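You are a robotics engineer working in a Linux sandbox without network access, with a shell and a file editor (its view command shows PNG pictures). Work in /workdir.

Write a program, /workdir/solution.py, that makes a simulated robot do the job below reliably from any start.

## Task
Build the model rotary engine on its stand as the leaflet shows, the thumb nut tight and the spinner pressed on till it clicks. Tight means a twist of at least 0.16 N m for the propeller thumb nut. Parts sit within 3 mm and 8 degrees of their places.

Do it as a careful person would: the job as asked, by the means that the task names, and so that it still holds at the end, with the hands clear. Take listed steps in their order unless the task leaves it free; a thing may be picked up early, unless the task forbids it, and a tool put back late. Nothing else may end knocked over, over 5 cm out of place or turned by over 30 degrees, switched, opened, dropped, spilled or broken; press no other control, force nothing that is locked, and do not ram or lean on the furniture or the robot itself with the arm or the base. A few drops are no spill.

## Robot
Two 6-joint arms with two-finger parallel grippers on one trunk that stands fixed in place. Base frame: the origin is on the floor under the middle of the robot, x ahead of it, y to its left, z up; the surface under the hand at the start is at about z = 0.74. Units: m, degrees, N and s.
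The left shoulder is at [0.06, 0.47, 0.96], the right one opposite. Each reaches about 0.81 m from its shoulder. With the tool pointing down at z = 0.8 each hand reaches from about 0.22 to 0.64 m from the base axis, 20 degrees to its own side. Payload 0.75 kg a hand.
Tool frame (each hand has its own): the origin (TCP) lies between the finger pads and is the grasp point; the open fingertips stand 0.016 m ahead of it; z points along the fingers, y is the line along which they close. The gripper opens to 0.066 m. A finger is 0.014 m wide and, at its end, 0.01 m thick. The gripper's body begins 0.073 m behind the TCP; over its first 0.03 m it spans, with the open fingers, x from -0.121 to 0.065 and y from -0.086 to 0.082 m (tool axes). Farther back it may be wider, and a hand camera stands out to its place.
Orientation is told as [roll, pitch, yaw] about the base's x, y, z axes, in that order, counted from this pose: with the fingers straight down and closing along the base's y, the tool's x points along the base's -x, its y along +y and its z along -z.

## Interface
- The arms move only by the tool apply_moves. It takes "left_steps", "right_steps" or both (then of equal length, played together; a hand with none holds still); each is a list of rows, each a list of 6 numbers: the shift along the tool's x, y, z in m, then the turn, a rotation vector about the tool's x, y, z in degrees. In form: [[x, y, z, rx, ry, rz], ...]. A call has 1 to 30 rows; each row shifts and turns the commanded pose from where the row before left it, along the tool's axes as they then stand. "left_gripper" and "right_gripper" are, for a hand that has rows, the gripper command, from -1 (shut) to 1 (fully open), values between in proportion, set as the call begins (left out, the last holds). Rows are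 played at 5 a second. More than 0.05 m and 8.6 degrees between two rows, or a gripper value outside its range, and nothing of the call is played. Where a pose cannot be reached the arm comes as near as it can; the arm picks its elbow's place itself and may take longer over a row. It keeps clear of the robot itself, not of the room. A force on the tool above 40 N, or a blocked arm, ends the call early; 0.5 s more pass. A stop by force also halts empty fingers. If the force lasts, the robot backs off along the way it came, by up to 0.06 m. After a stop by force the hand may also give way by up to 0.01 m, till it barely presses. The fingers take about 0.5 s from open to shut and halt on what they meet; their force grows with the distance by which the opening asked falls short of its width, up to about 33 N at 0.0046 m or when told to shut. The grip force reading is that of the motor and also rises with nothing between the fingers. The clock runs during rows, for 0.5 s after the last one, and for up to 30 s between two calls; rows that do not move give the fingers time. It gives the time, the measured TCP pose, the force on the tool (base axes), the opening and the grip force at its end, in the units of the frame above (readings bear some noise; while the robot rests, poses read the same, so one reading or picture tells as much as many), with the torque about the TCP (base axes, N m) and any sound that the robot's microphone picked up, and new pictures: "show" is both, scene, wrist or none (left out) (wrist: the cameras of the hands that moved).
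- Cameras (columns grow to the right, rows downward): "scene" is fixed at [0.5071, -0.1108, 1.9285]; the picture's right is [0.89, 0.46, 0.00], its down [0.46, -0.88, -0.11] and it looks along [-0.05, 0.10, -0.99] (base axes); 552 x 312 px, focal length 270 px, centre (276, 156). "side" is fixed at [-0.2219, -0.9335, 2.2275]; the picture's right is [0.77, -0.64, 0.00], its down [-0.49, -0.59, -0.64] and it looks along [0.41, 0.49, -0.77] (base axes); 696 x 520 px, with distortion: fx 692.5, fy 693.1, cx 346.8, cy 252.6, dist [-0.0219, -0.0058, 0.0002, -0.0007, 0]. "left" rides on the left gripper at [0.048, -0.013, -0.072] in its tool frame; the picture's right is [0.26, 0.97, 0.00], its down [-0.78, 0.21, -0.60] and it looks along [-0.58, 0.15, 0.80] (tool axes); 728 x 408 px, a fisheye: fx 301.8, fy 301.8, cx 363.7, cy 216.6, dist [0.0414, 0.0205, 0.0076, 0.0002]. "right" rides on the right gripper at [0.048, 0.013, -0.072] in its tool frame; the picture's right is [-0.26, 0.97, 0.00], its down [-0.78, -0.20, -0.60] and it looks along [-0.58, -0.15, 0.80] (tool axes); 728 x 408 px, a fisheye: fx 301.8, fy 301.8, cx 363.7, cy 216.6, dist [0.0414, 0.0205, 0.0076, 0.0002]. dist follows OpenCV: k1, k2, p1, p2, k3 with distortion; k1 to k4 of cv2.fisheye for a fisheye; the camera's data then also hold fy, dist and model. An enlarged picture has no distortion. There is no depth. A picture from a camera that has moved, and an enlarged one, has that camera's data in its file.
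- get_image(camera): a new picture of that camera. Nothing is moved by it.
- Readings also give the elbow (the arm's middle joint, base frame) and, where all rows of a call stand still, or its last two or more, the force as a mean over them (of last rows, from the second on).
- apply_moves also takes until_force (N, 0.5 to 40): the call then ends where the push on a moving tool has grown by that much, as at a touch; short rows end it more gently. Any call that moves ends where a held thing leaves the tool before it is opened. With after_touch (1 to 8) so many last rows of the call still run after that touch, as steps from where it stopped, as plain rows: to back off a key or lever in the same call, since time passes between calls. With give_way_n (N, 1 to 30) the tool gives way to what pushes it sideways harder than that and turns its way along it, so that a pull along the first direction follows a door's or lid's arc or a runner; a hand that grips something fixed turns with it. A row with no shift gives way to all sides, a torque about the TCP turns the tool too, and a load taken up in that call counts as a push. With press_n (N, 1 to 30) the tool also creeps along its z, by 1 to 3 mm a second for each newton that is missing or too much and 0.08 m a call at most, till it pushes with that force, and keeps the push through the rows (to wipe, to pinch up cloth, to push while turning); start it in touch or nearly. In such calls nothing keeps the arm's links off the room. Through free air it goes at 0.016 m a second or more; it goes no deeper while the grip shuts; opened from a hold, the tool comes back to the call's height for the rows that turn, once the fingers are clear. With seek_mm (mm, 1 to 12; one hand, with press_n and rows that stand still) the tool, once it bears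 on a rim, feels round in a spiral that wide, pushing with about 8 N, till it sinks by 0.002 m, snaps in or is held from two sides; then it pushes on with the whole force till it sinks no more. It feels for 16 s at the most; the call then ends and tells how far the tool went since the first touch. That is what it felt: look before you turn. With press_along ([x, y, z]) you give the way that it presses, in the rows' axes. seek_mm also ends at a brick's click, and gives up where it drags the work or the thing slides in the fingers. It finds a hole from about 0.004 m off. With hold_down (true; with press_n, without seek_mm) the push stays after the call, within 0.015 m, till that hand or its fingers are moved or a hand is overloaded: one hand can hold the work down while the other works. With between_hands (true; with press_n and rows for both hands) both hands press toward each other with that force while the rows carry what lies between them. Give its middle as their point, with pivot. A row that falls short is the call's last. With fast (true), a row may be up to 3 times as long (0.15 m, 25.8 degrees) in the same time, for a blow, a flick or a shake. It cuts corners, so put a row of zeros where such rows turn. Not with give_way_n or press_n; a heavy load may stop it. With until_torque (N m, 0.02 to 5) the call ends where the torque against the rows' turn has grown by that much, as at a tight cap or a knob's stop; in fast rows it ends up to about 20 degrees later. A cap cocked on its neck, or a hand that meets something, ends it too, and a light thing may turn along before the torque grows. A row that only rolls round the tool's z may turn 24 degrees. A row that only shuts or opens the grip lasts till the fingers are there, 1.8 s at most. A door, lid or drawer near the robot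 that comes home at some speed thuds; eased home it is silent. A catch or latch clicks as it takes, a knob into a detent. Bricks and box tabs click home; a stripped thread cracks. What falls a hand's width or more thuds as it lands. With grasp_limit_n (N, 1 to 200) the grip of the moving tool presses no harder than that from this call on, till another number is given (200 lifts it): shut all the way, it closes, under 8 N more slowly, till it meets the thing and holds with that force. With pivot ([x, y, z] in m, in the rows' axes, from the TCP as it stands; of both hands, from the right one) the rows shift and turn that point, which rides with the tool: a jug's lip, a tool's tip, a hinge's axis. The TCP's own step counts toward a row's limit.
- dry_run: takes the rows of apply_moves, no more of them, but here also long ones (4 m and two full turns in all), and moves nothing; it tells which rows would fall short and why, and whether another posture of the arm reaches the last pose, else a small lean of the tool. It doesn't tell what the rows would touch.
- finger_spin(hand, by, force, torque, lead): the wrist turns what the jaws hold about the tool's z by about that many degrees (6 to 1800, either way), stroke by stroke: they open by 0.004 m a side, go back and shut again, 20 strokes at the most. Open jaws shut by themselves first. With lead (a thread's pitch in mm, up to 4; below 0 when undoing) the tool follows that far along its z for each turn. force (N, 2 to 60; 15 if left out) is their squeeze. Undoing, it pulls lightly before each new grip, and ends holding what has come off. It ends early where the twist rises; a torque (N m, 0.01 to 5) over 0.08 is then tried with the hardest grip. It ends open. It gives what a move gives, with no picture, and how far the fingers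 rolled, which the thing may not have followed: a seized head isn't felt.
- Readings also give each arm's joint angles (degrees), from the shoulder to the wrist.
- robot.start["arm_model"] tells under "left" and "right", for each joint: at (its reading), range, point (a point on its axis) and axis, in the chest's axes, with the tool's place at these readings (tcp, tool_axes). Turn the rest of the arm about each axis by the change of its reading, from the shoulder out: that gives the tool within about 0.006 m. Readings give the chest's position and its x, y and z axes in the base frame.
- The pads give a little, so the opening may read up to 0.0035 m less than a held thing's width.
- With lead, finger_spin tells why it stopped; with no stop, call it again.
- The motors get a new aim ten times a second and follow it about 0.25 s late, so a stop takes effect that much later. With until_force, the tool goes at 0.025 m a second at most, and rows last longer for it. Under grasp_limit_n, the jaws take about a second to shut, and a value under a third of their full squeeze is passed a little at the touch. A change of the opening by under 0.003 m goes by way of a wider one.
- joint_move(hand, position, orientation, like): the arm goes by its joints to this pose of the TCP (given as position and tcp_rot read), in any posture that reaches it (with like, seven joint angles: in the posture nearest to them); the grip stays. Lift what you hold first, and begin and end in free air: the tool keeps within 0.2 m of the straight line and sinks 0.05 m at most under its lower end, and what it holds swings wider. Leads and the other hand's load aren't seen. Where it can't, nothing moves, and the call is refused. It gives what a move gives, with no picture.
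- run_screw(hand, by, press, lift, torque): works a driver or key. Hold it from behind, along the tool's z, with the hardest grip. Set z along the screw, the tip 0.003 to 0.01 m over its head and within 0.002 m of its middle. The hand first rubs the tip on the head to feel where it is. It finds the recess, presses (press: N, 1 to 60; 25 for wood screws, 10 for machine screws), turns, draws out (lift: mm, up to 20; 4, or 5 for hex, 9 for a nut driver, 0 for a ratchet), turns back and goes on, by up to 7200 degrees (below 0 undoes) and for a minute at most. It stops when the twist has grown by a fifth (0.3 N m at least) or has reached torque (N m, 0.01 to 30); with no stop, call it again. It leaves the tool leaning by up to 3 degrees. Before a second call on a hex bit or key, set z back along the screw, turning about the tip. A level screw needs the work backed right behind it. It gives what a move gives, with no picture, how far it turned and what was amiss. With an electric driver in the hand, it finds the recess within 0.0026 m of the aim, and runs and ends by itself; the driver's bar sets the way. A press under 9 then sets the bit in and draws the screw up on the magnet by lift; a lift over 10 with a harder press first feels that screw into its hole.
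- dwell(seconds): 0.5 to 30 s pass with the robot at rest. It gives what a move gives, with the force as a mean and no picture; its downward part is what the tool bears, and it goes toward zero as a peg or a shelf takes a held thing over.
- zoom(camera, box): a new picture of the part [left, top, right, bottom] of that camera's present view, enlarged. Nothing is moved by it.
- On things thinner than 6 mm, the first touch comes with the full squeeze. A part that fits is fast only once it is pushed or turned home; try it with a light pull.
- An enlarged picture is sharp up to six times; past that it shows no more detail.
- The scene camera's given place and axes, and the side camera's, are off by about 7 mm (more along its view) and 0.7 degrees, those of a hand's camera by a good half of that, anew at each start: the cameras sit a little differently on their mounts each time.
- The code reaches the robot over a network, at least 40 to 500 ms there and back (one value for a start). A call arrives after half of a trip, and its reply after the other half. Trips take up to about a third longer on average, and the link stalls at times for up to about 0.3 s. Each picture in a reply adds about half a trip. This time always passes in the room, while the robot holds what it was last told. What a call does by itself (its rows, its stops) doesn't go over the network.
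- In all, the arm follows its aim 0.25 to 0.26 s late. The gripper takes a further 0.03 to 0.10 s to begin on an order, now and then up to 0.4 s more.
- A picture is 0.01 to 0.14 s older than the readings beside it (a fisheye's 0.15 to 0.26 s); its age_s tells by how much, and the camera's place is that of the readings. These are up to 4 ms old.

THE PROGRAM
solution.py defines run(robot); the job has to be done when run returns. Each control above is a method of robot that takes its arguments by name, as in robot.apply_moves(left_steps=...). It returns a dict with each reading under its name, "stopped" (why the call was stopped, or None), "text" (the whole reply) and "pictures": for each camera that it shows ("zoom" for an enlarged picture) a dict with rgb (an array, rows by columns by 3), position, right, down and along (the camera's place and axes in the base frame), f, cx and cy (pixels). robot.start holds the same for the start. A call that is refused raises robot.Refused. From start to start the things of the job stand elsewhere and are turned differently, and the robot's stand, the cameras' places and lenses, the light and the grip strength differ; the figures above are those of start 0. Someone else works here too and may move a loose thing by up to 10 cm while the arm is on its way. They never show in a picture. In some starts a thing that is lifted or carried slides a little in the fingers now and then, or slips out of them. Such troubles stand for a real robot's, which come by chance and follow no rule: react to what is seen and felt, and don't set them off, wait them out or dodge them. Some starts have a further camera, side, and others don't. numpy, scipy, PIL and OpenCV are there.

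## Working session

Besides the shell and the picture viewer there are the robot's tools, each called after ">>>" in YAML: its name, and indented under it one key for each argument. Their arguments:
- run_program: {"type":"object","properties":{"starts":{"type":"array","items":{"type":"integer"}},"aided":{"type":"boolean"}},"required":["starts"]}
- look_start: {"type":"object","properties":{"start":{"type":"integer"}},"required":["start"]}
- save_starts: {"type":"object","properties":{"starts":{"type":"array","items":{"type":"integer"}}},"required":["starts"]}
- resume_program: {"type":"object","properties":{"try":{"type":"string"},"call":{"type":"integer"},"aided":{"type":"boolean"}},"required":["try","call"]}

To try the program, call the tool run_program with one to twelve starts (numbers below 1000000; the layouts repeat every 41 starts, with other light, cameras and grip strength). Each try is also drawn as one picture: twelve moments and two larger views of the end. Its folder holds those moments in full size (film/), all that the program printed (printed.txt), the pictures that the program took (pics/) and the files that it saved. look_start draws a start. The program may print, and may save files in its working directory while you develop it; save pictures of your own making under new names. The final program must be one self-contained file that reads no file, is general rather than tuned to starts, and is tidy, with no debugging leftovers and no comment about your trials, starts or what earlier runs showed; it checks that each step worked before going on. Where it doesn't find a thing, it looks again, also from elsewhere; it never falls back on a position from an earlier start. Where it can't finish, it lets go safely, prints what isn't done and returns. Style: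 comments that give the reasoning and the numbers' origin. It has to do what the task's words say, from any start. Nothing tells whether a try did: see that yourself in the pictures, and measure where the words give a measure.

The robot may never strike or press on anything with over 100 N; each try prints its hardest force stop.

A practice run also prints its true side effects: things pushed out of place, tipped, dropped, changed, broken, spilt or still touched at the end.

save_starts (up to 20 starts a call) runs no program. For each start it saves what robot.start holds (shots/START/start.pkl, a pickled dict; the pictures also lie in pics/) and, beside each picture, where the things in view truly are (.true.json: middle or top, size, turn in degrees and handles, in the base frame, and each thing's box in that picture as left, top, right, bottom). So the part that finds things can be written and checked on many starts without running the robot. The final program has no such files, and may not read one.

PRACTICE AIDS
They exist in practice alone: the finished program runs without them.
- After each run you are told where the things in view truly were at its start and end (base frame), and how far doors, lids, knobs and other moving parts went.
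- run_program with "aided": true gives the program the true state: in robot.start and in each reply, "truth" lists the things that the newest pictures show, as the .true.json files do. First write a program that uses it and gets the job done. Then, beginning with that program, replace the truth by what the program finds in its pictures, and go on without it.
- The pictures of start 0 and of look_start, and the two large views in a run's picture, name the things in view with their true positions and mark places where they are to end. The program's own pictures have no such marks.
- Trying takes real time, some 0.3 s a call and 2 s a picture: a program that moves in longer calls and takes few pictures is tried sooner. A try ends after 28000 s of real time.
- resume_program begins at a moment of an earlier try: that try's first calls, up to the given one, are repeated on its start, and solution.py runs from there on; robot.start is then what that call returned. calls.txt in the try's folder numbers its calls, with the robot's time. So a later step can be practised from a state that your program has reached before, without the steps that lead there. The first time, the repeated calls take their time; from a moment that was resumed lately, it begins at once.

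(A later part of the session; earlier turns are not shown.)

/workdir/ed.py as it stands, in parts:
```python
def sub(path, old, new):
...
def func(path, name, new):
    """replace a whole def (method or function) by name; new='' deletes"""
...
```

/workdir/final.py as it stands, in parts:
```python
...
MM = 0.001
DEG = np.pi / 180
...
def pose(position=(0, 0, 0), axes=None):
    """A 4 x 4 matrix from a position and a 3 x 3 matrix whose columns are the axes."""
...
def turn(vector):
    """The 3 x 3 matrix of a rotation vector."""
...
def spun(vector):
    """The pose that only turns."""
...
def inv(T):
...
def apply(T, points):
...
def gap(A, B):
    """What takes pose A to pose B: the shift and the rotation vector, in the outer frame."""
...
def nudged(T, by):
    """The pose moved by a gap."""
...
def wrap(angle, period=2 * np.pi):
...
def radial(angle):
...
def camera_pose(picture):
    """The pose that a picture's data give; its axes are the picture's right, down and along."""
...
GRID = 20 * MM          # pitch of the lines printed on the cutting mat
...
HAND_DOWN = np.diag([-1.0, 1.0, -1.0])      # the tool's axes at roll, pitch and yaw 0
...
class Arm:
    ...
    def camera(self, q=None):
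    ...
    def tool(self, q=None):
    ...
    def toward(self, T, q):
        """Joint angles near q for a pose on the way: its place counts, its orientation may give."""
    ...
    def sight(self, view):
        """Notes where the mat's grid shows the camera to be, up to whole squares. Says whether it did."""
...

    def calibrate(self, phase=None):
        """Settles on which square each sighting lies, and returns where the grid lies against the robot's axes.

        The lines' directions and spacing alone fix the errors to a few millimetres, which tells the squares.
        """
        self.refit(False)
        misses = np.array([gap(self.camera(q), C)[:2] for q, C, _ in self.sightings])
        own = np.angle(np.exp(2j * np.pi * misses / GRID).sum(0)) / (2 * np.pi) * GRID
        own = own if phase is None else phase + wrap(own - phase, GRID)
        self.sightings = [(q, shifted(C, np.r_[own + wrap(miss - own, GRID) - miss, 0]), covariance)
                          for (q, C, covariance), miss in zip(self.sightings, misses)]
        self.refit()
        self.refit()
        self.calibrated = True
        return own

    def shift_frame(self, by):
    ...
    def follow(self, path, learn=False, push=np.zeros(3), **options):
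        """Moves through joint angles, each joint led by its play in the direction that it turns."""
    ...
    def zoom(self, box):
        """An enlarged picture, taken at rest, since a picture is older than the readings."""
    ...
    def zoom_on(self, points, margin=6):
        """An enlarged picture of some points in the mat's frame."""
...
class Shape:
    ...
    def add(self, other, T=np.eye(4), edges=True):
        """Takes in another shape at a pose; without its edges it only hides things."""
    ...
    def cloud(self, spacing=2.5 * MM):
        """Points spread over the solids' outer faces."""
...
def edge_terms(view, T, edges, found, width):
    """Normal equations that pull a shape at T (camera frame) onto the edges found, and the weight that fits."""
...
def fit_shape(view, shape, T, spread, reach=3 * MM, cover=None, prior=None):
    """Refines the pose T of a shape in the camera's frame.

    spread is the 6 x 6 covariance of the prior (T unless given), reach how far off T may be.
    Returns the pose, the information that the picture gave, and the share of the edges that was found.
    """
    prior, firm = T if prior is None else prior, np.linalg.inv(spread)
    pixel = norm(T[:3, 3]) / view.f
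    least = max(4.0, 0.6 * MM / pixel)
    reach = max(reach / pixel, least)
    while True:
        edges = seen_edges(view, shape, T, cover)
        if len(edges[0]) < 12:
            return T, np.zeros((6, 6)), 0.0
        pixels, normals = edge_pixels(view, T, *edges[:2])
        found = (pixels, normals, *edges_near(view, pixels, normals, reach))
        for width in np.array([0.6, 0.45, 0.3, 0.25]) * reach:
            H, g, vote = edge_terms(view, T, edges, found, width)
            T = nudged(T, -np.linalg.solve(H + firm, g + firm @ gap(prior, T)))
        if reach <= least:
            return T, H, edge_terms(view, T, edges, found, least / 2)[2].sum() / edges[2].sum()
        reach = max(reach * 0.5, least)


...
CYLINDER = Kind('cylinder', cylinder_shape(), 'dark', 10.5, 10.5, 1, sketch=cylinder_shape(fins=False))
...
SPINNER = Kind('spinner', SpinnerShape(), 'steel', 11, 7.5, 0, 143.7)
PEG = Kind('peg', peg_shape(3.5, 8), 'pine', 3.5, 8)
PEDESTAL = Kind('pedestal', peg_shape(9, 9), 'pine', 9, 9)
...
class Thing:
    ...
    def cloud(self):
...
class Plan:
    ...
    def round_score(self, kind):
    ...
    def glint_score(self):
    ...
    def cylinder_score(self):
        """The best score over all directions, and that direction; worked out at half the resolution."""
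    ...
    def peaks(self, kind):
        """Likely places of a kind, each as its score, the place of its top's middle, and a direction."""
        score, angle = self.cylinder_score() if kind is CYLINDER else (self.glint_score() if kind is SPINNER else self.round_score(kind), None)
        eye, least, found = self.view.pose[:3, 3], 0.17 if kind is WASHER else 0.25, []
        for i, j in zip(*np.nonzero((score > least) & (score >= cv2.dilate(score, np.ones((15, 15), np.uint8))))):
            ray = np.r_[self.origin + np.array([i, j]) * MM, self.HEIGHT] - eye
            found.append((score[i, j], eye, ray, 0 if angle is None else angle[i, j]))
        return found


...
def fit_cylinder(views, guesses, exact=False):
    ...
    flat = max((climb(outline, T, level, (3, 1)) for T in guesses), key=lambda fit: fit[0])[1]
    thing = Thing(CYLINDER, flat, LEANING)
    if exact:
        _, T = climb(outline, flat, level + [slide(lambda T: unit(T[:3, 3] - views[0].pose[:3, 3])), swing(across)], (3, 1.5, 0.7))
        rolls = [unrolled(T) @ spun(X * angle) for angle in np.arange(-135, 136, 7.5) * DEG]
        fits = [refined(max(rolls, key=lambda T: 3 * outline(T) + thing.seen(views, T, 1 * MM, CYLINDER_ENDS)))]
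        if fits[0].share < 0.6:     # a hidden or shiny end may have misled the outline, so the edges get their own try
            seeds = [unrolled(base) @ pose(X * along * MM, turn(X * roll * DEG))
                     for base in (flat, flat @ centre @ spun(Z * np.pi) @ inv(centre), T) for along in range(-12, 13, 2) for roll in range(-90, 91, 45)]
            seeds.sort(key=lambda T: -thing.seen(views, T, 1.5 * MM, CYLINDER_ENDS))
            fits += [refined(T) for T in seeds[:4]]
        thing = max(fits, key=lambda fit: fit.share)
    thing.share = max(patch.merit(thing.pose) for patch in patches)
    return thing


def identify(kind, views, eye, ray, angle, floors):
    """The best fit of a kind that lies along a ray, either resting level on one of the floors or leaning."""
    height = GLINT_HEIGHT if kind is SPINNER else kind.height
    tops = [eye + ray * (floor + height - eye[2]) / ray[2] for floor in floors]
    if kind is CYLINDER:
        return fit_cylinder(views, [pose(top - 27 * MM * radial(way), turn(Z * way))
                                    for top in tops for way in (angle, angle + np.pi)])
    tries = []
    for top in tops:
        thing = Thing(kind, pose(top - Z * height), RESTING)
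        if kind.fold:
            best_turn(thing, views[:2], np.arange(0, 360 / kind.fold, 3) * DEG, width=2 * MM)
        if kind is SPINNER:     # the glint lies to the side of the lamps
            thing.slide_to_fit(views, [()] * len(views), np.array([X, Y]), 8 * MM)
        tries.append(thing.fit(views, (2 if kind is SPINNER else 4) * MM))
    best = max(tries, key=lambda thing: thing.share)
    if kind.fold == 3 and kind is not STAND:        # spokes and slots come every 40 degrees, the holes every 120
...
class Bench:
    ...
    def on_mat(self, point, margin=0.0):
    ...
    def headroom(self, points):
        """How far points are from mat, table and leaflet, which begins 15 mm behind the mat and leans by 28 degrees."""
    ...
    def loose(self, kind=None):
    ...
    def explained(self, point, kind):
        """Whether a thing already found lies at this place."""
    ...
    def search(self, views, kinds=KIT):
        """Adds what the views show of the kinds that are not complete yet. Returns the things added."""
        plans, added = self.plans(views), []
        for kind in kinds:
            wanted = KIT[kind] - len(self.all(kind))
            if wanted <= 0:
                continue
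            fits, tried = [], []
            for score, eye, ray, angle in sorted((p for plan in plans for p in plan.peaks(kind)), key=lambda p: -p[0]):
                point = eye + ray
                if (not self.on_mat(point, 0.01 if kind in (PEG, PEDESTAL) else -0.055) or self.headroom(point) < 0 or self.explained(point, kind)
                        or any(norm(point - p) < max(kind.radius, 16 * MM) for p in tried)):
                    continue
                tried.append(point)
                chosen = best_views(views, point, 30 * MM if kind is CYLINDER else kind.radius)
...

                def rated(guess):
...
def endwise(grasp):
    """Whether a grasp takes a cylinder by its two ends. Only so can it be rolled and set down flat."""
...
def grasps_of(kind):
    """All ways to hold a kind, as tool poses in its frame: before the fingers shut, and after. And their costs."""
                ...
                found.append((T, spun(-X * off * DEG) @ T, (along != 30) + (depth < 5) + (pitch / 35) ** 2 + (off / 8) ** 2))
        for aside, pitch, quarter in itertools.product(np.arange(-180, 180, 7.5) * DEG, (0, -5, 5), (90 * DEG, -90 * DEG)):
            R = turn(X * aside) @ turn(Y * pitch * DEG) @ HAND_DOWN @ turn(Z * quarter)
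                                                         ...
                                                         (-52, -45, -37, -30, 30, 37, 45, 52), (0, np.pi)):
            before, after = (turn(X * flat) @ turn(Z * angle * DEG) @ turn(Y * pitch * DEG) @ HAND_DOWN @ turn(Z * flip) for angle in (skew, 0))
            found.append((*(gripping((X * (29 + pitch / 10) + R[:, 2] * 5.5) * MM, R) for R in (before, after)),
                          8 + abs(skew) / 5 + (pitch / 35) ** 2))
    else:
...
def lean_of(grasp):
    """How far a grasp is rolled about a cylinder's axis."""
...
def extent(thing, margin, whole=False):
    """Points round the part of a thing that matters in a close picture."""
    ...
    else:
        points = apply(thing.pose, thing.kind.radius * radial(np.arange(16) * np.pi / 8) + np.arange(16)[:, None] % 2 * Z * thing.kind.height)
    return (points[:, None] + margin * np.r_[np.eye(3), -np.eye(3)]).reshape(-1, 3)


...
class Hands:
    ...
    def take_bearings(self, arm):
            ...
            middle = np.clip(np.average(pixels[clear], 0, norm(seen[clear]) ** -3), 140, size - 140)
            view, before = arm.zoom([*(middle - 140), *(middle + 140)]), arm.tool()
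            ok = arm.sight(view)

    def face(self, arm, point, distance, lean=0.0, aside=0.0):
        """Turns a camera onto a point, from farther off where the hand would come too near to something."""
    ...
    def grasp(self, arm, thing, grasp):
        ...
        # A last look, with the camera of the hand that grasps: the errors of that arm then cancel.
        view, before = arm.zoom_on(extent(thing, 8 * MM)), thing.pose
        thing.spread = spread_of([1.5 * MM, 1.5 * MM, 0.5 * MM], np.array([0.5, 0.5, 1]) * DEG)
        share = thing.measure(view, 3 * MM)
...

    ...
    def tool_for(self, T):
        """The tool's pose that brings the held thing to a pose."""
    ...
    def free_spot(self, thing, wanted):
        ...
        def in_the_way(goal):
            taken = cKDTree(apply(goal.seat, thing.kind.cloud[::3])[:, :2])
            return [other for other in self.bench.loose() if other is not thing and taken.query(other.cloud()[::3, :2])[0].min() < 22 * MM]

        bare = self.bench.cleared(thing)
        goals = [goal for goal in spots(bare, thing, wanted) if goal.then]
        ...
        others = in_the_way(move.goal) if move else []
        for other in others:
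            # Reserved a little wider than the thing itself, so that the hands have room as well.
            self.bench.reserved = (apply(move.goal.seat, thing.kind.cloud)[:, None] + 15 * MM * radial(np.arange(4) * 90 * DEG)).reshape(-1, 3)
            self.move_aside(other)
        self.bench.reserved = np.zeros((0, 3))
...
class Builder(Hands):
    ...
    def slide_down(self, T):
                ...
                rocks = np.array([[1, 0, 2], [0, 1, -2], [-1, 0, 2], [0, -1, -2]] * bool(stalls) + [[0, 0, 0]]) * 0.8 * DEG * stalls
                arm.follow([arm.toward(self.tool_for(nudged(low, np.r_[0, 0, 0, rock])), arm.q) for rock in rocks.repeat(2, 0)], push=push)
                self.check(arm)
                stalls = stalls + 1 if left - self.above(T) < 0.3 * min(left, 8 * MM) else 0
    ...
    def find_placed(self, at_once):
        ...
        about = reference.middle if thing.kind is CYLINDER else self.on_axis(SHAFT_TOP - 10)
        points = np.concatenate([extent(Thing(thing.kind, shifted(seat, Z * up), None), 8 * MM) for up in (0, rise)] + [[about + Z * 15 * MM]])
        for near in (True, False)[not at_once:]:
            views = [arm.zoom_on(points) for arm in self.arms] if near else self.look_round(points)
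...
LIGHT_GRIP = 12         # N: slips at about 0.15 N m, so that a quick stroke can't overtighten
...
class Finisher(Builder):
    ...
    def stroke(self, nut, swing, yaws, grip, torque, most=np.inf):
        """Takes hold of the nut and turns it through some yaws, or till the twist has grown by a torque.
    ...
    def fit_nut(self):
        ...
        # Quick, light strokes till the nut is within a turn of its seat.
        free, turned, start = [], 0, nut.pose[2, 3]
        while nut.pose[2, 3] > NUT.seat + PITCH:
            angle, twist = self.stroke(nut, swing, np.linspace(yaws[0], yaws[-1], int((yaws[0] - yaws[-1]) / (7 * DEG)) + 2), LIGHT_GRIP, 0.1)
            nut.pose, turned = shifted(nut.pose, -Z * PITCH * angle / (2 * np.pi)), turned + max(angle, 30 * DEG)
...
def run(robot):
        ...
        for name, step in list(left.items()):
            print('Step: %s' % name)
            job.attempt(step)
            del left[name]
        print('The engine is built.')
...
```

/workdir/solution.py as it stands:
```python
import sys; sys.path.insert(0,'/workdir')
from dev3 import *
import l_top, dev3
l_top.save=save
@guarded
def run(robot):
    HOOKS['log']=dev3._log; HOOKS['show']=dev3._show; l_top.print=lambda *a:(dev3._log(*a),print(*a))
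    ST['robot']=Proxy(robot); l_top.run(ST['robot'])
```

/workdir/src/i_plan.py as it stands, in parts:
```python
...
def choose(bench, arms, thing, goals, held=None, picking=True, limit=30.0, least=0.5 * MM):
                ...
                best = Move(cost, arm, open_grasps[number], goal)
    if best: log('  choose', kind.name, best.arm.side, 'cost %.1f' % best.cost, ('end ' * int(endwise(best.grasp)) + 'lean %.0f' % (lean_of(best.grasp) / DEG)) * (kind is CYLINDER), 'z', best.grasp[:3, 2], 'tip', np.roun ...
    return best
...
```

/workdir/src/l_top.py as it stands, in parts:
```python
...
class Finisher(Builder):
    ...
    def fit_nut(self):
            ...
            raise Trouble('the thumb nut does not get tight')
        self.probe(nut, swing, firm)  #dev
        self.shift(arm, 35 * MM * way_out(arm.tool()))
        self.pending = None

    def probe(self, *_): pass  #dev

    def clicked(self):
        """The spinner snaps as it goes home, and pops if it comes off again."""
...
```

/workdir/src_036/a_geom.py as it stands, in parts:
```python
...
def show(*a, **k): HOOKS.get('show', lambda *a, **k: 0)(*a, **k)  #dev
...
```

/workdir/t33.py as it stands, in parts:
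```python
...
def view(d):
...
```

```bash
cd /workdir && sed -n 40,111p src/a_geom.py; cat src/b_grid.py src/f_survey.py; sed -n 1,134p src/e_parts.py; sed -n 195,228p src/e_parts.py; cat dev3.py | head -60
```

```text
def spun(vector):
    """The pose that only turns."""
    return pose(axes=turn(vector))


def inv(T):
    return pose(-T[:3, :3].T @ T[:3, 3], T[:3, :3].T)


def apply(T, points):
    return np.asarray(points) @ T[:3, :3].T + T[:3, 3]


def shifted(T, by):
    """The pose moved along the outer frame's axes."""
    return pose(T[:3, 3] + by, T[:3, :3])


def gap(A, B):
    """What takes pose A to pose B: the shift and the rotation vector, in the outer frame."""
    return np.r_[B[:3, 3] - A[:3, 3], turn_of(B[:3, :3] @ A[:3, :3].T)]


def nudged(T, by):
    """The pose moved by a gap."""
    return pose(T[:3, 3] + by[:3], turn(by[3:]) @ T[:3, :3])


def norm(v):
    return np.linalg.norm(v, axis=-1)


def unit(v):
    v = np.asarray(v, float)
    return v / np.maximum(norm(v), 1e-12)[..., None]


def wrap(angle, period=2 * np.pi):
    return (angle + period / 2) % period - period / 2


def heading(T):
    """The direction of a pose's x axis, seen from above."""
    return np.arctan2(T[1, 0], T[0, 0])


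def radial(angle):
    return np.stack([np.cos(angle), np.sin(angle), np.zeros_like(angle)], -1)


def camera_pose(picture):
    """The pose that a picture's data give; its axes are the picture's right, down and along."""
    u, _, vt = np.linalg.svd(np.column_stack([picture[k] for k in ('right', 'down', 'along')]))
    return pose(picture['position'], u @ vt)


def to_pixels(picture, points):
    """Where points in a camera's frame lie in its whole picture, with the lens's distortion."""
    p = np.asarray(points, float).reshape(-1, 3)
    r = np.maximum(np.hypot(p[:, 0], p[:, 1]), 1e-9)
    if picture.get('model') == 'fisheye':
        t = np.arctan2(r, p[:, 2])
        k = picture['dist']
        scale = t * (1 + k[0] * t ** 2 + k[1] * t ** 4 + k[2] * t ** 6 + k[3] * t ** 8) / r
    else:
        scale = 1 / np.maximum(p[:, 2], 1e-3)
        if picture.get('model') == 'radial':
            s = np.minimum(r * scale, 1.5) ** 2
            scale = scale * (1 + picture['dist'][0] * s + picture['dist'][1] * s ** 2)
    return p[:, :2] * scale[:, None] * picture['f'] + [picture['cx'], picture['cy']]
from a_geom import *

# ---------------------------------------------------------------- enlarged pictures, and the mat's grid

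GRID = 20 * MM          # pitch of the lines printed on the cutting mat


class View:
    """An enlarged picture: a pinhole camera without distortion."""

    def __init__(self, picture):
        self.rgb = picture['rgb']
        self.f, self.centre = picture['f'], np.array([picture['cx'], picture['cy']]) - 0.5
        self.size = np.array(self.rgb.shape[1::-1])
        self.read = camera_pose(picture)
        self.doubt = np.zeros((6, 6))       # how unsure its place is, where that matters
        self.blind = None                   # pixels that are not to be looked at
        self._lines = None

    def project(self, points):
        return points[..., :2] / np.maximum(points[..., 2:], 1e-3) * self.f + self.centre

    def rays(self, pixels):
        pixels = np.asarray(pixels, float)
        return np.concatenate([(pixels - self.centre) / self.f, np.ones_like(pixels[..., :1])], -1)

    def inside(self, pixels, margin=0):
        within = np.all((pixels >= margin) & (pixels <= self.size - 1 - margin), -1)
        if self.blind is not None:
            column, row = np.moveaxis(np.clip(pixels, 0, self.size - 1).astype(int), -1, 0)
            within &= ~self.blind[row, column]
        return within

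    def without(self, shape, T):
        """A copy that is blind to a shape and to a millimetre round it, so that its edges can't pass for another's."""
        T, mask = inv(self.pose) @ T, np.zeros(self.rgb.shape[:2], np.uint8)
        for *_, corners in shape.solids:
            pixels = np.clip(self.project(apply(T, corners)), -9000, 9000).astype(np.int32)
            cv2.fillConvexPoly(mask, cv2.convexHull(pixels), 1)
        other = copy.copy(self)
        other.blind = cv2.distanceTransform(1 - mask, cv2.DIST_L2, 3) < 2 + 0.8 * MM * self.f / norm(T[:3, 3])
        return other

    def coarser(self, point, pixel):
        """A copy whose pixels are no finer than this at a point."""
        shrink, other = min(norm(point - self.pose[:3, 3]) / (self.f * pixel), 1.0), copy.copy(self)
        other.rgb = cv2.resize(self.rgb, None, fx=shrink, fy=shrink, interpolation=cv2.INTER_AREA)
        other.f, other.centre, other.size = self.f * shrink, (self.centre + 0.5) * shrink - 0.5, np.array(other.rgb.shape[1::-1])
        if self.blind is not None:
            other.blind = cv2.resize(self.blind.astype(np.float32), other.rgb.shape[1::-1], interpolation=cv2.INTER_AREA) > 0.3
        return other

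    @functools.lru_cache(maxsize=10)
    def slopes(self, level):
        """Each colour's slope along columns and rows, and the brightness, in the picture halved so many times."""
        small = cv2.resize(self.rgb.astype(np.float32), None, fx=0.5 ** level, fy=0.5 ** level, interpolation=cv2.INTER_AREA)
        small = cv2.GaussianBlur(small, (0, 0), 0.7 if level else 1.0)
        slopes = [cv2.Sobel(small, -1, i, 1 - i, scale=1 / 8) for i in (1, 0)]
        for slope in slopes if self.blind is not None else ():
            slope[cv2.resize(self.blind.astype(np.uint8), small.shape[1::-1], interpolation=cv2.INTER_NEAREST) > 0] = 0
        return [np.int16(64 * field) for field in (*slopes, small.mean(2) + 40)]      # only their ratios count

    def slopes_at(self, level, grid):
        return [cv2.remap(field, grid.astype(np.float32), None, cv2.INTER_LINEAR).astype(np.float32) for field in self.slopes(level)]

    def grid_lines(self, distance):
        """Points on the mat's pale lines, each as its ray and the normal of the plane through the line."""
        if self._lines is None:
            # Work at a scale where a line (under 1 mm wide) is about two pixels wide.
            shrink = min(1.0, 2400 * distance / self.f)
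            small = cv2.resize(self.rgb, None, fx=shrink, fy=shrink, interpolation=cv2.INTER_AREA)
            light = np.log(cv2.GaussianBlur(small.astype(np.float32).mean(2), (0, 0), 1.3) + 8)
            gx, gy = (cv2.Sobel(light, -1, i, 1 - i, scale=1 / 8) for i in (1, 0))
            xx, xy, yy = (cv2.Sobel(light, -1, i, 2 - i, scale=1 / 4) for i in (2, 1, 0))
            bend = (xx + yy) / 2 - np.hypot((xx - yy) / 2, xy)
            across = np.arctan2(2 * xy, xx - yy) / 2 + np.pi / 2
            nx, ny = np.cos(across), np.sin(across)
            offset = -(gx * nx + gy * ny) / np.minimum(bend, -1e-6)
            mat = cv2.erode(is_mat(cv2.blur(small, (3, 3))).astype(np.uint8), np.ones((7, 7), np.uint8)) > 0
            ridge = mat & (bend < -0.004) & (np.abs(offset) < 0.55) & (np.abs(xx + yy - bend) < -0.3 * bend)
            _, label, stats, _ = cv2.connectedComponentsWithStats(ridge.astype(np.uint8))
            v, u = np.nonzero(ridge & (stats[label, cv2.CC_STAT_AREA] >= 7))
            keep = slice(None, None, max(1, len(u) // 2500))
            v, u = v[keep], u[keep]
            normal = np.c_[nx[v, u], ny[v, u]]
            rays = self.rays((np.c_[u, v] + offset[v, u, None] * normal + 0.5) / shrink - 0.5)
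            along = np.c_[-normal[:, 1], normal[:, 0], np.zeros(len(u))]
            self._lines = rays, unit(np.cross(rays, along)), self.f * shrink
        return self._lines


def is_mat(rgb):
    """The mat is green under any of the colour casts; no part and nothing else on the bench is."""
    r, g, b = np.moveaxis(rgb.astype(np.float32), -1, 0)
    return (g > 1.04 * r + 2) & (g > 1.04 * b + 2)


def grid_terms(view, C, width):
    """Normal equations (H, g) that pull camera pose C, in the mat's frame, onto the grid, and the share that fits.

    The lines are straight and parallel, but printed up to half a millimetre off their pitch, so each
    line gets an offset of its own. width is the miss, in pixels, beyond which a point counts for little.
    """
    rays, planes, f = view.grid_lines(C[2, 3])
    d, n = rays @ C[:3, :3].T, planes @ C[:3, :3].T
    good = (np.abs(n[:, :2]).min(1) < 0.2) & (d[:, 2] < -0.35 * norm(d))
    d, n = d[good], n[good]
    axis = (np.abs(n[:, 0]) < np.abs(n[:, 1])).astype(int)      # the coordinate that a line holds fixed
    i = np.arange(len(d))
    depth = -C[2, 3] / d[:, 2]
    arm = d * depth[:, None]
    place = (arm + C[:3, 3])[i, axis]
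    slope = np.eye(3)[axis] - Z * (d[i, axis] / d[:, 2])[:, None]
    scale = f / depth / norm(slope)
    J = np.c_[slope, np.cross(arm, slope)] * scale[:, None]
    miss = wrap(place, GRID)
    names, line = np.unique(2 * np.round(place / GRID) + axis, return_inverse=True)
    offset = np.clip([np.median(miss[line == k]) for k in range(len(names))], -0.7 * MM, 0.7 * MM)
    left = (miss - offset[line]) * scale
    w = 1 / (1 + (left / width) ** 2) ** 2
    own = np.eye(len(names))[line] * scale[:, None]
    link, firm = (J.T * w) @ own, w @ own ** 2 + 1 / (0.3 * MM) ** 2
    H = (J.T * w) @ J - (link / firm) @ link.T
    g = (J.T * w) @ (miss * scale) - (link / firm) @ (own.T @ (w * miss * scale))
    hit = np.abs(left) < 0.7
    return H, g, hit.mean() * (min(np.sum(hit & (axis == a)) for a in (0, 1)) >= 40)


def fit_grid(view, C, spread=0.25):
    """The camera's pose over the mat, from a guess C that may be several degrees off.

    The lines' directions give the orientation, their spacing the height and their phase the place,
    up to whole squares: the place nearest to the guess is taken. Returns None without a clear grid.
    """
    rays, planes, _ = view.grid_lines(C[2, 3])
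    if len(rays) < 150:
        return None
    R = C[:3, :3]
    for width in (0.2, 0.15, 0.1, 0.07, 0.05, 0.04, 0.04):
        n = planes @ R.T
        along = np.eye(3)[(np.abs(n[:, 0]) > np.abs(n[:, 1])).astype(int)]
        miss, J = np.sum(n * along, 1), np.cross(n, along)
        w = 1 / (1 + (miss / width) ** 2) ** 2
        R = turn(-np.linalg.solve((J.T * w) @ J + 0.1 * np.eye(3), (J.T * w) @ miss)) @ R
    d = rays @ R.T
    good = (np.abs(miss) < 0.08) & (d[:, 2] < -0.5 * norm(d))
    flat = [(d[:, a] / -d[:, 2])[good & (along[:, a] == 0)] for a in (0, 1)]
    if min(map(len, flat)) < 40:
        return None
    heights = C[2, 3] * np.exp(np.arange(-spread, spread, 0.004))
    waves = np.array([np.exp(2j * np.pi / GRID * np.outer(heights, u)).sum(1) for u in flat])
    best = np.argmax(np.abs(waves).sum(0))
    place = C[:2, 3] + wrap(-np.angle(waves[:, best]) / (2 * np.pi) * GRID - C[:2, 3], GRID)
    C = pose([*place, heights[best]], R)
    for width in (6, 4, 3, 2, 1.5, 1, 0.7, 0.5, 0.5):
        H, g, share = grid_terms(view, C, width)
        C = nudged(C, -np.linalg.solve(H + 1e-3 * np.eye(6), g))
    view.grid_quality = share, np.sqrt(np.diag(np.linalg.inv(H + 1e-3 * np.eye(6))))
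    return C if share > 0.6 else None
from e_parts import *

# ---------------------------------------------------------------- the first look round

TABLE = -9 * MM                         # the table's top against the mat's
MAT_SIZE = np.array([0.36, 0.86])
MAT_HEIGHT = 0.749                      # "about 0.74" and the mat's thickness; the grid then tells it exactly


def hand_down(position, yaw=0.0, pitch=0.0):
    return pose(position, turn(Z * yaw) @ turn(-Y * pitch) @ HAND_DOWN)


def find_mat(pictures):
    """The middle of the mat, roughly, from the room's cameras: where a box of its size holds most green."""
    pitch = 0.01
    x, y = np.arange(-0.1, 1.1, pitch), np.arange(-1.0, 1.0, pitch)
    points = np.stack(np.broadcast_arrays(x[:, None], y, MAT_HEIGHT), -1)
    votes = np.zeros(points.shape[:2], np.float32)
    for picture in pictures:
        pixels = to_pixels(picture, apply(inv(camera_pose(picture)), points)).reshape(*votes.shape, 2)
        green = is_mat(cv2.blur(picture['rgb'], (3, 3))).astype(np.float32)
        votes += cv2.remap(green - 0.3, pixels.astype(np.float32), None, cv2.INTER_LINEAR)
    score = cv2.blur(votes, tuple(int(n) | 1 for n in MAT_SIZE[::-1] / pitch))
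    i, j = np.unravel_index(np.argmax(score), score.shape)
    return np.array([x[i], y[j], 0]) if score[i, j] > 0.2 else None


def wide_view(arm):
    """The open space ahead of the fingers, about 50 degrees across."""
    return arm.zoom([205, 0, 485, 280] if arm.side == 'right' else [243, 0, 523, 280])
from d_shape import *

# ---------------------------------------------------------------- the kit and the hand
# Sizes are in millimetres, measured on enlarged pictures against the mat's grid.
# A disc's frame lies in the middle of its underside, with x toward one of its holes.

BORE, HOLE, HOLE_CIRCLE = 4.35, 2.32, 14
SHAFT_TOP, THREAD_START, ROD_TOP = 153, 121, 93.5
NINTHS = np.arange(9) * 40 * DEG


def disc(radius, height, holes=False, bevel=0.0, foot=0.5):
    shape = Shape()
    shape.round([0, 0, 0], [0, 0, height - bevel], radius, rims=(foot, 0.5 if bevel else 1), flank=0.7)
    if bevel:
        shape.circle([0, 0, height], radius - bevel, weight=0.7)
    bores(shape, height, holes)
    return shape


def bores(shape, height, holes):
    shape.circle([0, 0, height], BORE, weight=1.5, count=24)
    for angle in NINTHS[::3] if holes else ():
        shape.circle(HOLE_CIRCLE * radial(angle) + Z * height, HOLE, weight=1.5)


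def stand_shape():
    shape = Shape()
    shape.round([0, 0, 0], [0, 0, 14], 65, rims=(0.5, 1))
    shape.round([0, 0, 14], [0, 0, 26], 24, rims=(0.3, 0.7))
    for low, high in ((26, ROD_TOP), (ROD_TOP, THREAD_START), (THREAD_START, SHAFT_TOP - 2)):
        shape.round([0, 0, low], [0, 0, high], 4, rims=(0, 0), flank=1.5)
    shape.round([0, 0, SHAFT_TOP - 2], [0, 0, SHAFT_TOP], 4, 3, rims=(0.5, 1.5), flank=0)
    for foot in HOLE_CIRCLE * radial(NINTHS[::3]):
        shape.round(foot + Z * 26, foot + Z * (ROD_TOP - 2.5), 2, rims=(0, 0), flank=1.5)
        shape.round(foot + Z * (ROD_TOP - 2.5), foot + Z * ROD_TOP, 2, 1, rims=(0, 0.5), flank=0)
    return shape


def ring_shape():
    shape = Shape()
    shape.round([0, 0, 0], [0, 0, 11.4], 25.9, rims=(0.8, 0.5), solid=False)
    shape.circle([0, 0, 12], 25.3, weight=0.5)
    shape.round([0, 0, 0], [0, 0, 12], 16.4, rims=(0.7, 1), flank=0, solid=False)
    for angle in np.arange(0, 360, 30) * DEG:
        piece = np.r_[25.9 * radial(angle + np.arange(3) * 15 * DEG), 17.1 * radial(angle + np.array([0, 30]) * DEG)]
        shape.solid(np.r_[piece, piece + Z * 12])
    return shape


def intake_shape():
    shape = disc(23, 16, holes=True)
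    for out in radial(NINTHS):
        shape.round(23 * out + Z * 3.5, 66 * out + Z * 3.5, 2.3, rims=(0, 0), flank=0.3)
        shape.round(66 * out + Z * 3.5, 72.5 * out + Z * 7, 2.3, rims=(0, 0), flank=0)
        shape.round(73 * out + Z * 7, 74 * out + Z * 13.5, 2.35, rims=(0, 0.6), flank=0)
    return shape


def crankcase_shape():
    """Nine faces, each with a T-slot that is open at the top."""
    shape, half = Shape(), 33 * np.tan(20 * DEG)
    slot = [(33, 4.38), (29, 4.38), (29, 7.2), (24.6, 7.2)]
    for angle in NINTHS:
        R = turn(Z * angle).T
        rim = [(33, half)] + slot + [(x, -y) for x, y in slot[::-1]] + [(33, -half)]
        shape.lines(np.c_[rim, np.full(len(rim), 20)] @ R, spacing=1.0)
        shape.lines(np.array([[33, -half, 0], [33, half, 0]]) @ R, weight=0.3)
        shape.lines(np.array([[33, -4.38, 20], [33, -4.38, 4], [33, 4.38, 4], [33, 4.38, 20]]) @ R, weight=0.5, spacing=1.5)
    corners = 33 / np.cos(20 * DEG) * radial(NINTHS + 20 * DEG)
    shape.solid(np.r_[corners, corners + Z * 20])
    bores(shape, 20, True)
    return shape


def cylinder_shape(barrel=1.0, fins=True):
    """Its frame lies on its axis at the flange's back, with x toward the head and z along the rocker post.

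    barrel is the weight of the round edges, which say nothing about how it is rolled.
    """
    shape = Shape()
    shape.block([0, -6.8, -7.9], [3.5, 6.8, 7.9], 1.2)
    shape.block([3.9, -3.8, -7.8], [8.2, 3.8, 7.8], 0.7)
    shape.block([49.8, -1.5, 6], [53.4, 1.5, 17.7], 1.5)
    shape.round([8.2, 0, 0], [10.4, 0, 0], 9.8, rims=(barrel, barrel), flank=barrel)
    shape.round([10.4, 0, 0], [49.7, 0, 0], 7.8, rims=(0, 0), flank=0.7 * barrel)
    if fins:
        for x in 18 + 2.39 * np.arange(13):
            shape.round([x, 0, 0], [x + 0.85, 0, 0], 10.3, rims=(0.2, 0.2), flank=0.5)
    else:
        shape.round([18, 0, 0], [47.6, 0, 0], 10.2, rims=(0.5 * barrel, 0.3 * barrel), flank=1.5 * barrel)
    shape.round([49.7, 0, 0], [52.7, 0, 0], 9.4, 8.4, rims=(0.4 * barrel, 0.7 * barrel), flank=barrel)
    shape.round([53, 0, 0], [60.5, 0, 0], 1.4, rims=(0, 0), flank=barrel)
    return shape


def cover_shape():
    shape = disc(32.5, 10, holes=True, foot=0.3)
    for out in radial(NINTHS):
        shape.circle(28 * out + Z * 11.2, 1.9, weight=0.25)
    return shape


def push_rod_shape():
    shape = disc(21, 14, holes=True)
    for out in radial(NINTHS):
        shape.round(21 * out + Z * 2, 79.5 * out + Z * 2, 1.1, rims=(0, 0), flank=0.25)
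    return shape


def propeller_shape():
    """The blades lie along x and are twisted: their leading edge is the higher one."""
    shape = disc(17, 14, bevel=0.5)
    sections = [(17, 9.3, 9.0, 3), (28, 8, 8, 4.5), (50, 12.5, 11.7, 5), (78, 15.7, 14.3, 4.5), (104, 14.8, 13.6, 3.5),
                (122, 9.3, 8.5, 2), (130, 3.3, 2.2, 0.5)]
    for R in (np.eye(3), turn(Z * np.pi)):
        leading = np.array([[x, front, 7 + rise] for x, front, _, rise in sections]) @ R
        trailing = np.array([[x, -back, 7 - rise] for x, _, back, rise in sections]) @ R
        shape.lines(np.r_[leading, trailing[::-1]], weight=0.3, spacing=3)
        for i in range(len(sections) - 1):
            corners = np.r_[leading[i:i + 2], trailing[i:i + 2]]
            shape.solid(np.r_[corners - Z * 1.5, corners + Z * 0.1])
    return shape


def nut_shape():
    """A knurled wheel on a narrow collar."""
    shape = Shape()
    shape.round([0, 0, 0], [0, 0, 4.5], 8, rims=(0.2, 0), flank=0.2)
    shape.round([0, 0, 4.5], [0, 0, 13.5], 14.9, rims=(0.7, 1), flank=0.7)
    bores(shape, 13.5, False)
    return shape


TIP = np.array([3.3, 0, 16.3]) * MM       # the middle of the fingertips' edge in the tool's frame
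TIP_WIDTH = 10.4 * MM
PAD_WIDTH = 14 * MM                       # what touches is a little wider, and centred on the tool's axis
EYE = np.array([48, 0, -72]) * MM         # where a hand's camera rides, but for 13 mm to one side


def finger_shape():
    """The finger on the +y side, when shut: a wedge that widens and thickens toward its root."""
    shape = Shape()
    inner = [[5.2, 0, 0], [17.8, 3.5, -35.6], [29, 7, -78]]
    outer = [[4.7, 2.4, 0], [13, 17, -35.6], [29, 27, -78]]
    for i in (0, 1):
        side = np.array(inner[i:i + 2] + outer[i:i + 2])
        shape.solid(np.r_[side, side * [-1, 1, 1]] + TIP / MM)
    return shape


def body_shape(side):
    """The rest of the hand: the rail, the motor housing, the fisheye camera and the dummy camera opposite it."""
    shape, y = Shape(), -13 if side == 'left' else 13
    shape.solid([[x * w, s * 78, z] for x in (-1, 1) for s in (-1, 1) for w, z in ((24, -72), (35, -102))])
    for low, high in (([-30, -50, -76], [30, 50, -60]), ([-38, -42, -230], [38, 42, -100]),
                      ([38, y - 14, -103], [65, y + 14, -74]), ([-122, -23, -145], [-61, 23, -94]),
                      ([-70, -23, -135], [-35, 23, -86])):
        shape.block(low, high, 0)
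    return shape


FINGER = finger_shape()
BODIES = {side: body_shape(side) for side in ('left', 'right')}


def fingers_shape(opening):
    return Shape().add(FINGER, pose(Y * opening / 2)).add(FINGER, pose(-Y * opening / 2, np.diag([1, -1, 1])))
"""dev harness: logging, overlays, checkpoints"""
import sys,os,pickle,time,traceback,glob; sys.path.insert(0,'/workdir/src'); sys.path.insert(0,'/workdir')
from dev2 import *
import a_geom
exec('from %s import *'%sorted(glob.glob('/workdir/src/?_*.py'))[-1].split('/')[-1][:-3])
KINDS={k.name:k for k in KIT}
def _kind(n): return KINDS[n]
Kind.__reduce__=lambda self:(_kind,(self.name,))
T0=time.time(); LIMIT=[122*60]
class TimeUp(Exception): pass
class Proxy:
    def __init__(s,r,n=0): s._r=r; s.n=n; s.Refused=r.Refused; s.start=r.start; s.clock=0; s.last=None
    def __getattr__(s,k):
        f=getattr(s._r,k)
        def g(**a):
            if time.time()-T0>LIMIT[0]: raise TimeUp()
            s.n+=1; o=f(**a); s.clock=o.get('clock',s.clock); s.last=o
            if k in('apply_moves','joint_move','dwell','finger_spin'):
                snd=[l for l in o['text'].split('\n') if 'sound' in l.lower() or 'heard' in l.lower()]
                if snd or o.get('stopped'): _log('    !!',snd,o.get('stopped') or '')
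            return o
        return g
ST={}
def _log(*a,level=0):
    r=ST.get('robot'); P('%d|%d|%d'%(level,r.n if r else 0,r.clock if r else 0),*a)
def _show(tag,v,*things):
    d=View.__new__(View); d.__dict__.update({k:x for k,x in v.__dict__.items() if k not in('fingers','blind')})
    keep(d,tag,things=[(t.kind.name,t.pose.copy()) for t in things],call=ST['robot'].n); _log('  pic',len(LOG)-1,tag,level=2)
def save(job,name):
    r=job.robot; job.robot=None
    for a in job.arms: a.robot=None
    pickle.dump((job,r.n),open('ck_%s.pkl'%name,'wb')); job.robot=r
    for a in job.arms: a.robot=r
    _log('== checkpoint',name,r.n,'cpu %.0f'%time.process_time(),'rss',__import__('resource').getrusage(0).ru_maxrss//1024)
def begin(robot,cls,ck=None):
    HOOKS['log']=_log; HOOKS['show']=_show
    if ck:
        job,n=pickle.load(open(ck,'rb')); job.__class__=cls; r=Proxy(robot,n); job.robot=r
        for a in job.arms: a.robot=r
    else: r=Proxy(robot); job=cls(r)
    ST['robot']=r; return job
def guarded(f):
    def run(robot):
        try: f(robot)
        except Exception: _log(traceback.format_exc()); print(traceback.format_exc()[-300:])
    return run
```

```bash
cd /workdir && python3 - <<'E'
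from ed import *
func('i_plan','endwise','')
sub('i_plan',"('end ' * int(endwise(best.grasp)) + 'lean %.0f' % (lean_of(best.grasp) / DEG))","('lean %.0f' % (lean_of(best.grasp) / DEG))")
sub('i_plan',"        for aside, pitch, quarter in itertools","        # Only when taken by its two ends can it be rolled and set down flat.\n        for aside, pitch, quarter in itertools")
sub('b_grid',"    view.grid_quality = share, np.sqrt(np.diag(np.linalg.inv(H + 1e-3 * np.eye(6))))\n","")
sub('b_grid',"        self.read = camera_pose(picture)\n","")
sub('d_shape',"H, g, vote = edge_terms(view, T, edges, found, width)","H, g, _ = edge_terms(view, T, edges, found, width)")
sub('h_bench',"for score, eye, ray, angle in sorted(","for _, eye, ray, angle in sorted(")
sub('h_bench',"""                if (not self.on_mat(point, 0.01 if kind in (PEG, PEDESTAL) else -0.055) or self.headroom(point) < 0 or self.explained(point, kind)
                        or any(""","""                if (not self.on_mat(point, 0.01 if kind in (PEG, PEDESTAL) else -0.055) or self.headroom(point) < 0
                        or self.explained(point, kind) or any(""")
sub('j_hands',"""            view, before = arm.zoom([*(middle - 140), *(middle + 140)]), arm.tool()
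            ok = arm.sight(view)
            log('  bearings', arm.side, ok, gap(before, arm.tool()) / U, gap(arm.camera(), arm.sightings[-1][1]) / U, level=1); show('bearings', view)  #dev
""","""            arm.sight(arm.zoom([*(middle - 140), *(middle + 140)]))
""")
sub('j_hands',"""        view, before = arm.zoom_on(extent(thing, 8 * MM)), thing.pose
""","""        view = arm.zoom_on(extent(thing, 8 * MM))
        before = thing.pose  #dev
""")
sub('c_arm',"def calibrate(self, phase=None):","def calibrate(self):")
sub('c_arm','"""Settles on which square each sighting lies, and returns where the grid lies against the robot\'s axes.','"""Settles on which square each sighting lies.')
sub('c_arm',"        own = own if phase is None else phase + wrap(own - phase, GRID)\n","")
sub('c_arm',"        self.calibrated = True\n        return own\n","        self.calibrated = True\n")
sub('g_find',"""        score, angle = self.cylinder_score() if kind is CYLINDER else (self.glint_score() if kind is SPINNER else self.round_score(kind), None)
""","""        if kind is CYLINDER:
            score, angle = self.cylinder_score()
        else:
            score, angle = self.glint_score() if kind is SPINNER else self.round_score(kind), None
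""")
sub('g_find',"""                     for base in (flat, flat @ centre @ spun(Z * np.pi) @ inv(centre), T) for along in range(-12, 13, 2) for roll in range(-90, 91, 45)]""",
"""                     for base in (flat, flat @ centre @ spun(Z * np.pi) @ inv(centre), T)
                     for along in range(-12, 13, 2) for roll in range(-90, 91, 45)]""")
sub('i_plan',"""(turn(X * flat) @ turn(Z * angle * DEG) @ turn(Y * pitch * DEG) @ HAND_DOWN @ turn(Z * flip) for angle in (skew, 0))""",
"""(turn(X * flat) @ turn(Z * angle * DEG) @ turn(Y * pitch * DEG) @ HAND_DOWN @ turn(Z * flip)
                             for angle in (skew, 0))""")
sub('j_hands',"""        points = apply(thing.pose, thing.kind.radius * radial(np.arange(16) * np.pi / 8) + np.arange(16)[:, None] % 2 * Z * thing.kind.height)
""","""        rim = thing.kind.radius * radial(np.arange(16) * np.pi / 8)
        points = apply(thing.pose, rim + np.arange(16)[:, None] % 2 * Z * thing.kind.height)
""")
sub('j_hands',"""            return [other for other in self.bench.loose() if other is not thing and taken.query(other.cloud()[::3, :2])[0].min() < 22 * MM]
""","""            return [other for other in self.bench.loose()
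                    if other is not thing and taken.query(other.cloud()[::3, :2])[0].min() < 22 * MM]
""")
sub('j_hands',"""        for other in others:
            # Reserved a little wider than the thing itself, so that the hands have room as well.
            self.bench.reserved = (apply(move.goal.seat, thing.kind.cloud)[:, None] + 15 * MM * radial(np.arange(4) * 90 * DEG)).reshape(-1, 3)
""","""        margin = 15 * MM * radial(np.arange(4) * 90 * DEG)      # the hands need room as well
        for other in others:
            self.bench.reserved = (apply(move.goal.seat, thing.kind.cloud)[:, None] + margin).reshape(-1, 3)
""")
sub('k_build',"""                arm.follow([arm.toward(self.tool_for(nudged(low, np.r_[0, 0, 0, rock])), arm.q) for rock in rocks.repeat(2, 0)], push=push)
""","""                path = [arm.toward(self.tool_for(nudged(low, np.r_[0, 0, 0, rock])), arm.q) for rock in rocks.repeat(2, 0)]
                arm.follow(path, push=push)
""")
sub('k_build',"""for up in (0, rise)] + [[about + Z * 15 * MM]])""","""for up in (0, rise)]
                                + [[about + Z * 15 * MM]])""")
sub('l_top',"""        free, turned, start = [], 0, nut.pose[2, 3]
""","""        quick = np.linspace(yaws[0], yaws[-1], int((yaws[0] - yaws[-1]) / (7 * DEG)) + 2)
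        free, turned, start = [], 0, nut.pose[2, 3]
""")
sub('l_top',"self.stroke(nut, swing, np.linspace(yaws[0], yaws[-1], int((yaws[0] - yaws[-1]) / (7 * DEG)) + 2), LIGHT_GRIP, 0.1)","self.stroke(nut, swing, quick, LIGHT_GRIP, 0.1)")
sub('l_top',"        self.probe(nut, swing, firm)  #dev\n","")
sub('l_top',"    def probe(self, *_): pass  #dev\n\n","")
sub('l_top',"            print('Step: %s' % name)\n","            print('Step: %s' % name)\n            log('STEP', name)  #dev\n")
E
grep -n "\.read\b\|grid_quality\|calibrate(" src/*.py; python3 build.py; cat > chk.py <<'E'
import ast,builtins,re,collections,symtable
s=open('/workdir/final.py').read(); t=ast.parse(s)
names=collections.Counter(); defs=set()
for n in ast.walk(t):
    if isinstance(n,ast.Name):
        if isinstance(n.ctx,ast.Load): names[n.id]+=1
        else: defs.add(n.id)
    elif isinstance(n,ast.Attribute): names[n.attr]+= isinstance(n.ctx,ast.Load)
    elif isinstance(n,(ast.FunctionDef,ast.ClassDef)): defs.add(n.name)
    elif isinstance(n,ast.arg): defs.add(n.arg)
    elif isinstance(n,ast.alias): defs.add(n.asname or n.name)
print('never used',sorted(d for d in defs if not names[d]))
print('attr set not read',sorted({n.attr for n in ast.walk(t) if isinstance(n,ast.Attribute) and isinstance(n.ctx,ast.Store) and not names[n.attr]}))
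def walk(st):
    if st.get_type()=='function':
        for sy in st.get_symbols():
            if sy.is_global() and not hasattr(builtins,sy.get_name()) and sy.get_name() not in G: print('global?',st.get_name(),sy.get_name())
    for c in st.get_children(): walk(c)
top=symtable.symtable(s,'f','exec'); G={x.get_name() for x in top.get_symbols() if x.is_assigned() or x.is_imported() or x.is_namespace()}; walk(top)
for f in ast.walk(t):
    if isinstance(f,ast.FunctionDef):
        st={n.id for n in ast.walk(f) if isinstance(n,ast.Name) and isinstance(n.ctx,ast.Store)}|{a.arg for a in f.args.args}; ld={n.id for n in ast.walk(f) if isinstance(n,ast.Name) and isinstance(n.ctx,ast.Load)}
        if st-ld-{'_','self'}: print('unused in',f.name,st-ld-{'_','self'})
print([(i+1,len(l)) for i,l in enumerate(s.split('\n')) if len(l)>138])
print([l for l in s.split('\n') if re.search(r'probe|\.merit =|log\(\'|show\(|HOOKS|open\(',l)])
E
python3 chk.py; time python3 -c "import final; print(len(final.grasps_of(final.SPINNER)[0]))"; grep -n "setNumThreads\|THREADS" dev*.py data.py final.py | head; python3 t63.py 2>&1 | head -6
```

```text
src/c_arm.py:173:    def calibrate(self):
src/j_hands.py:66:            arm.calibrate()
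3221 lines; longest 137
never used ['_']
attr set not read []
[]
[]
3024
direct None
 relay 14.9 right z [ 0.47 -0.17 -0.87] at [ 615. -105.    0.] roll 0 None
  aside propeller 1.2 left z [ 0.  0. -1.] at [375. 175.   0.] roll 0
6s
direct None
 relay 1.9 right z [ 0.37 -0.21 -0.91] at [395.  35.   0.] roll 0 left
real	0m1.623s
user	0m1.716s
sys	0m0.087s
```

```bash
cd /workdir && cp final.py solution.py && rm -rf src_037 && cp -r src src_037 && cp final.py final_037.py
```

```text
(no output)
```

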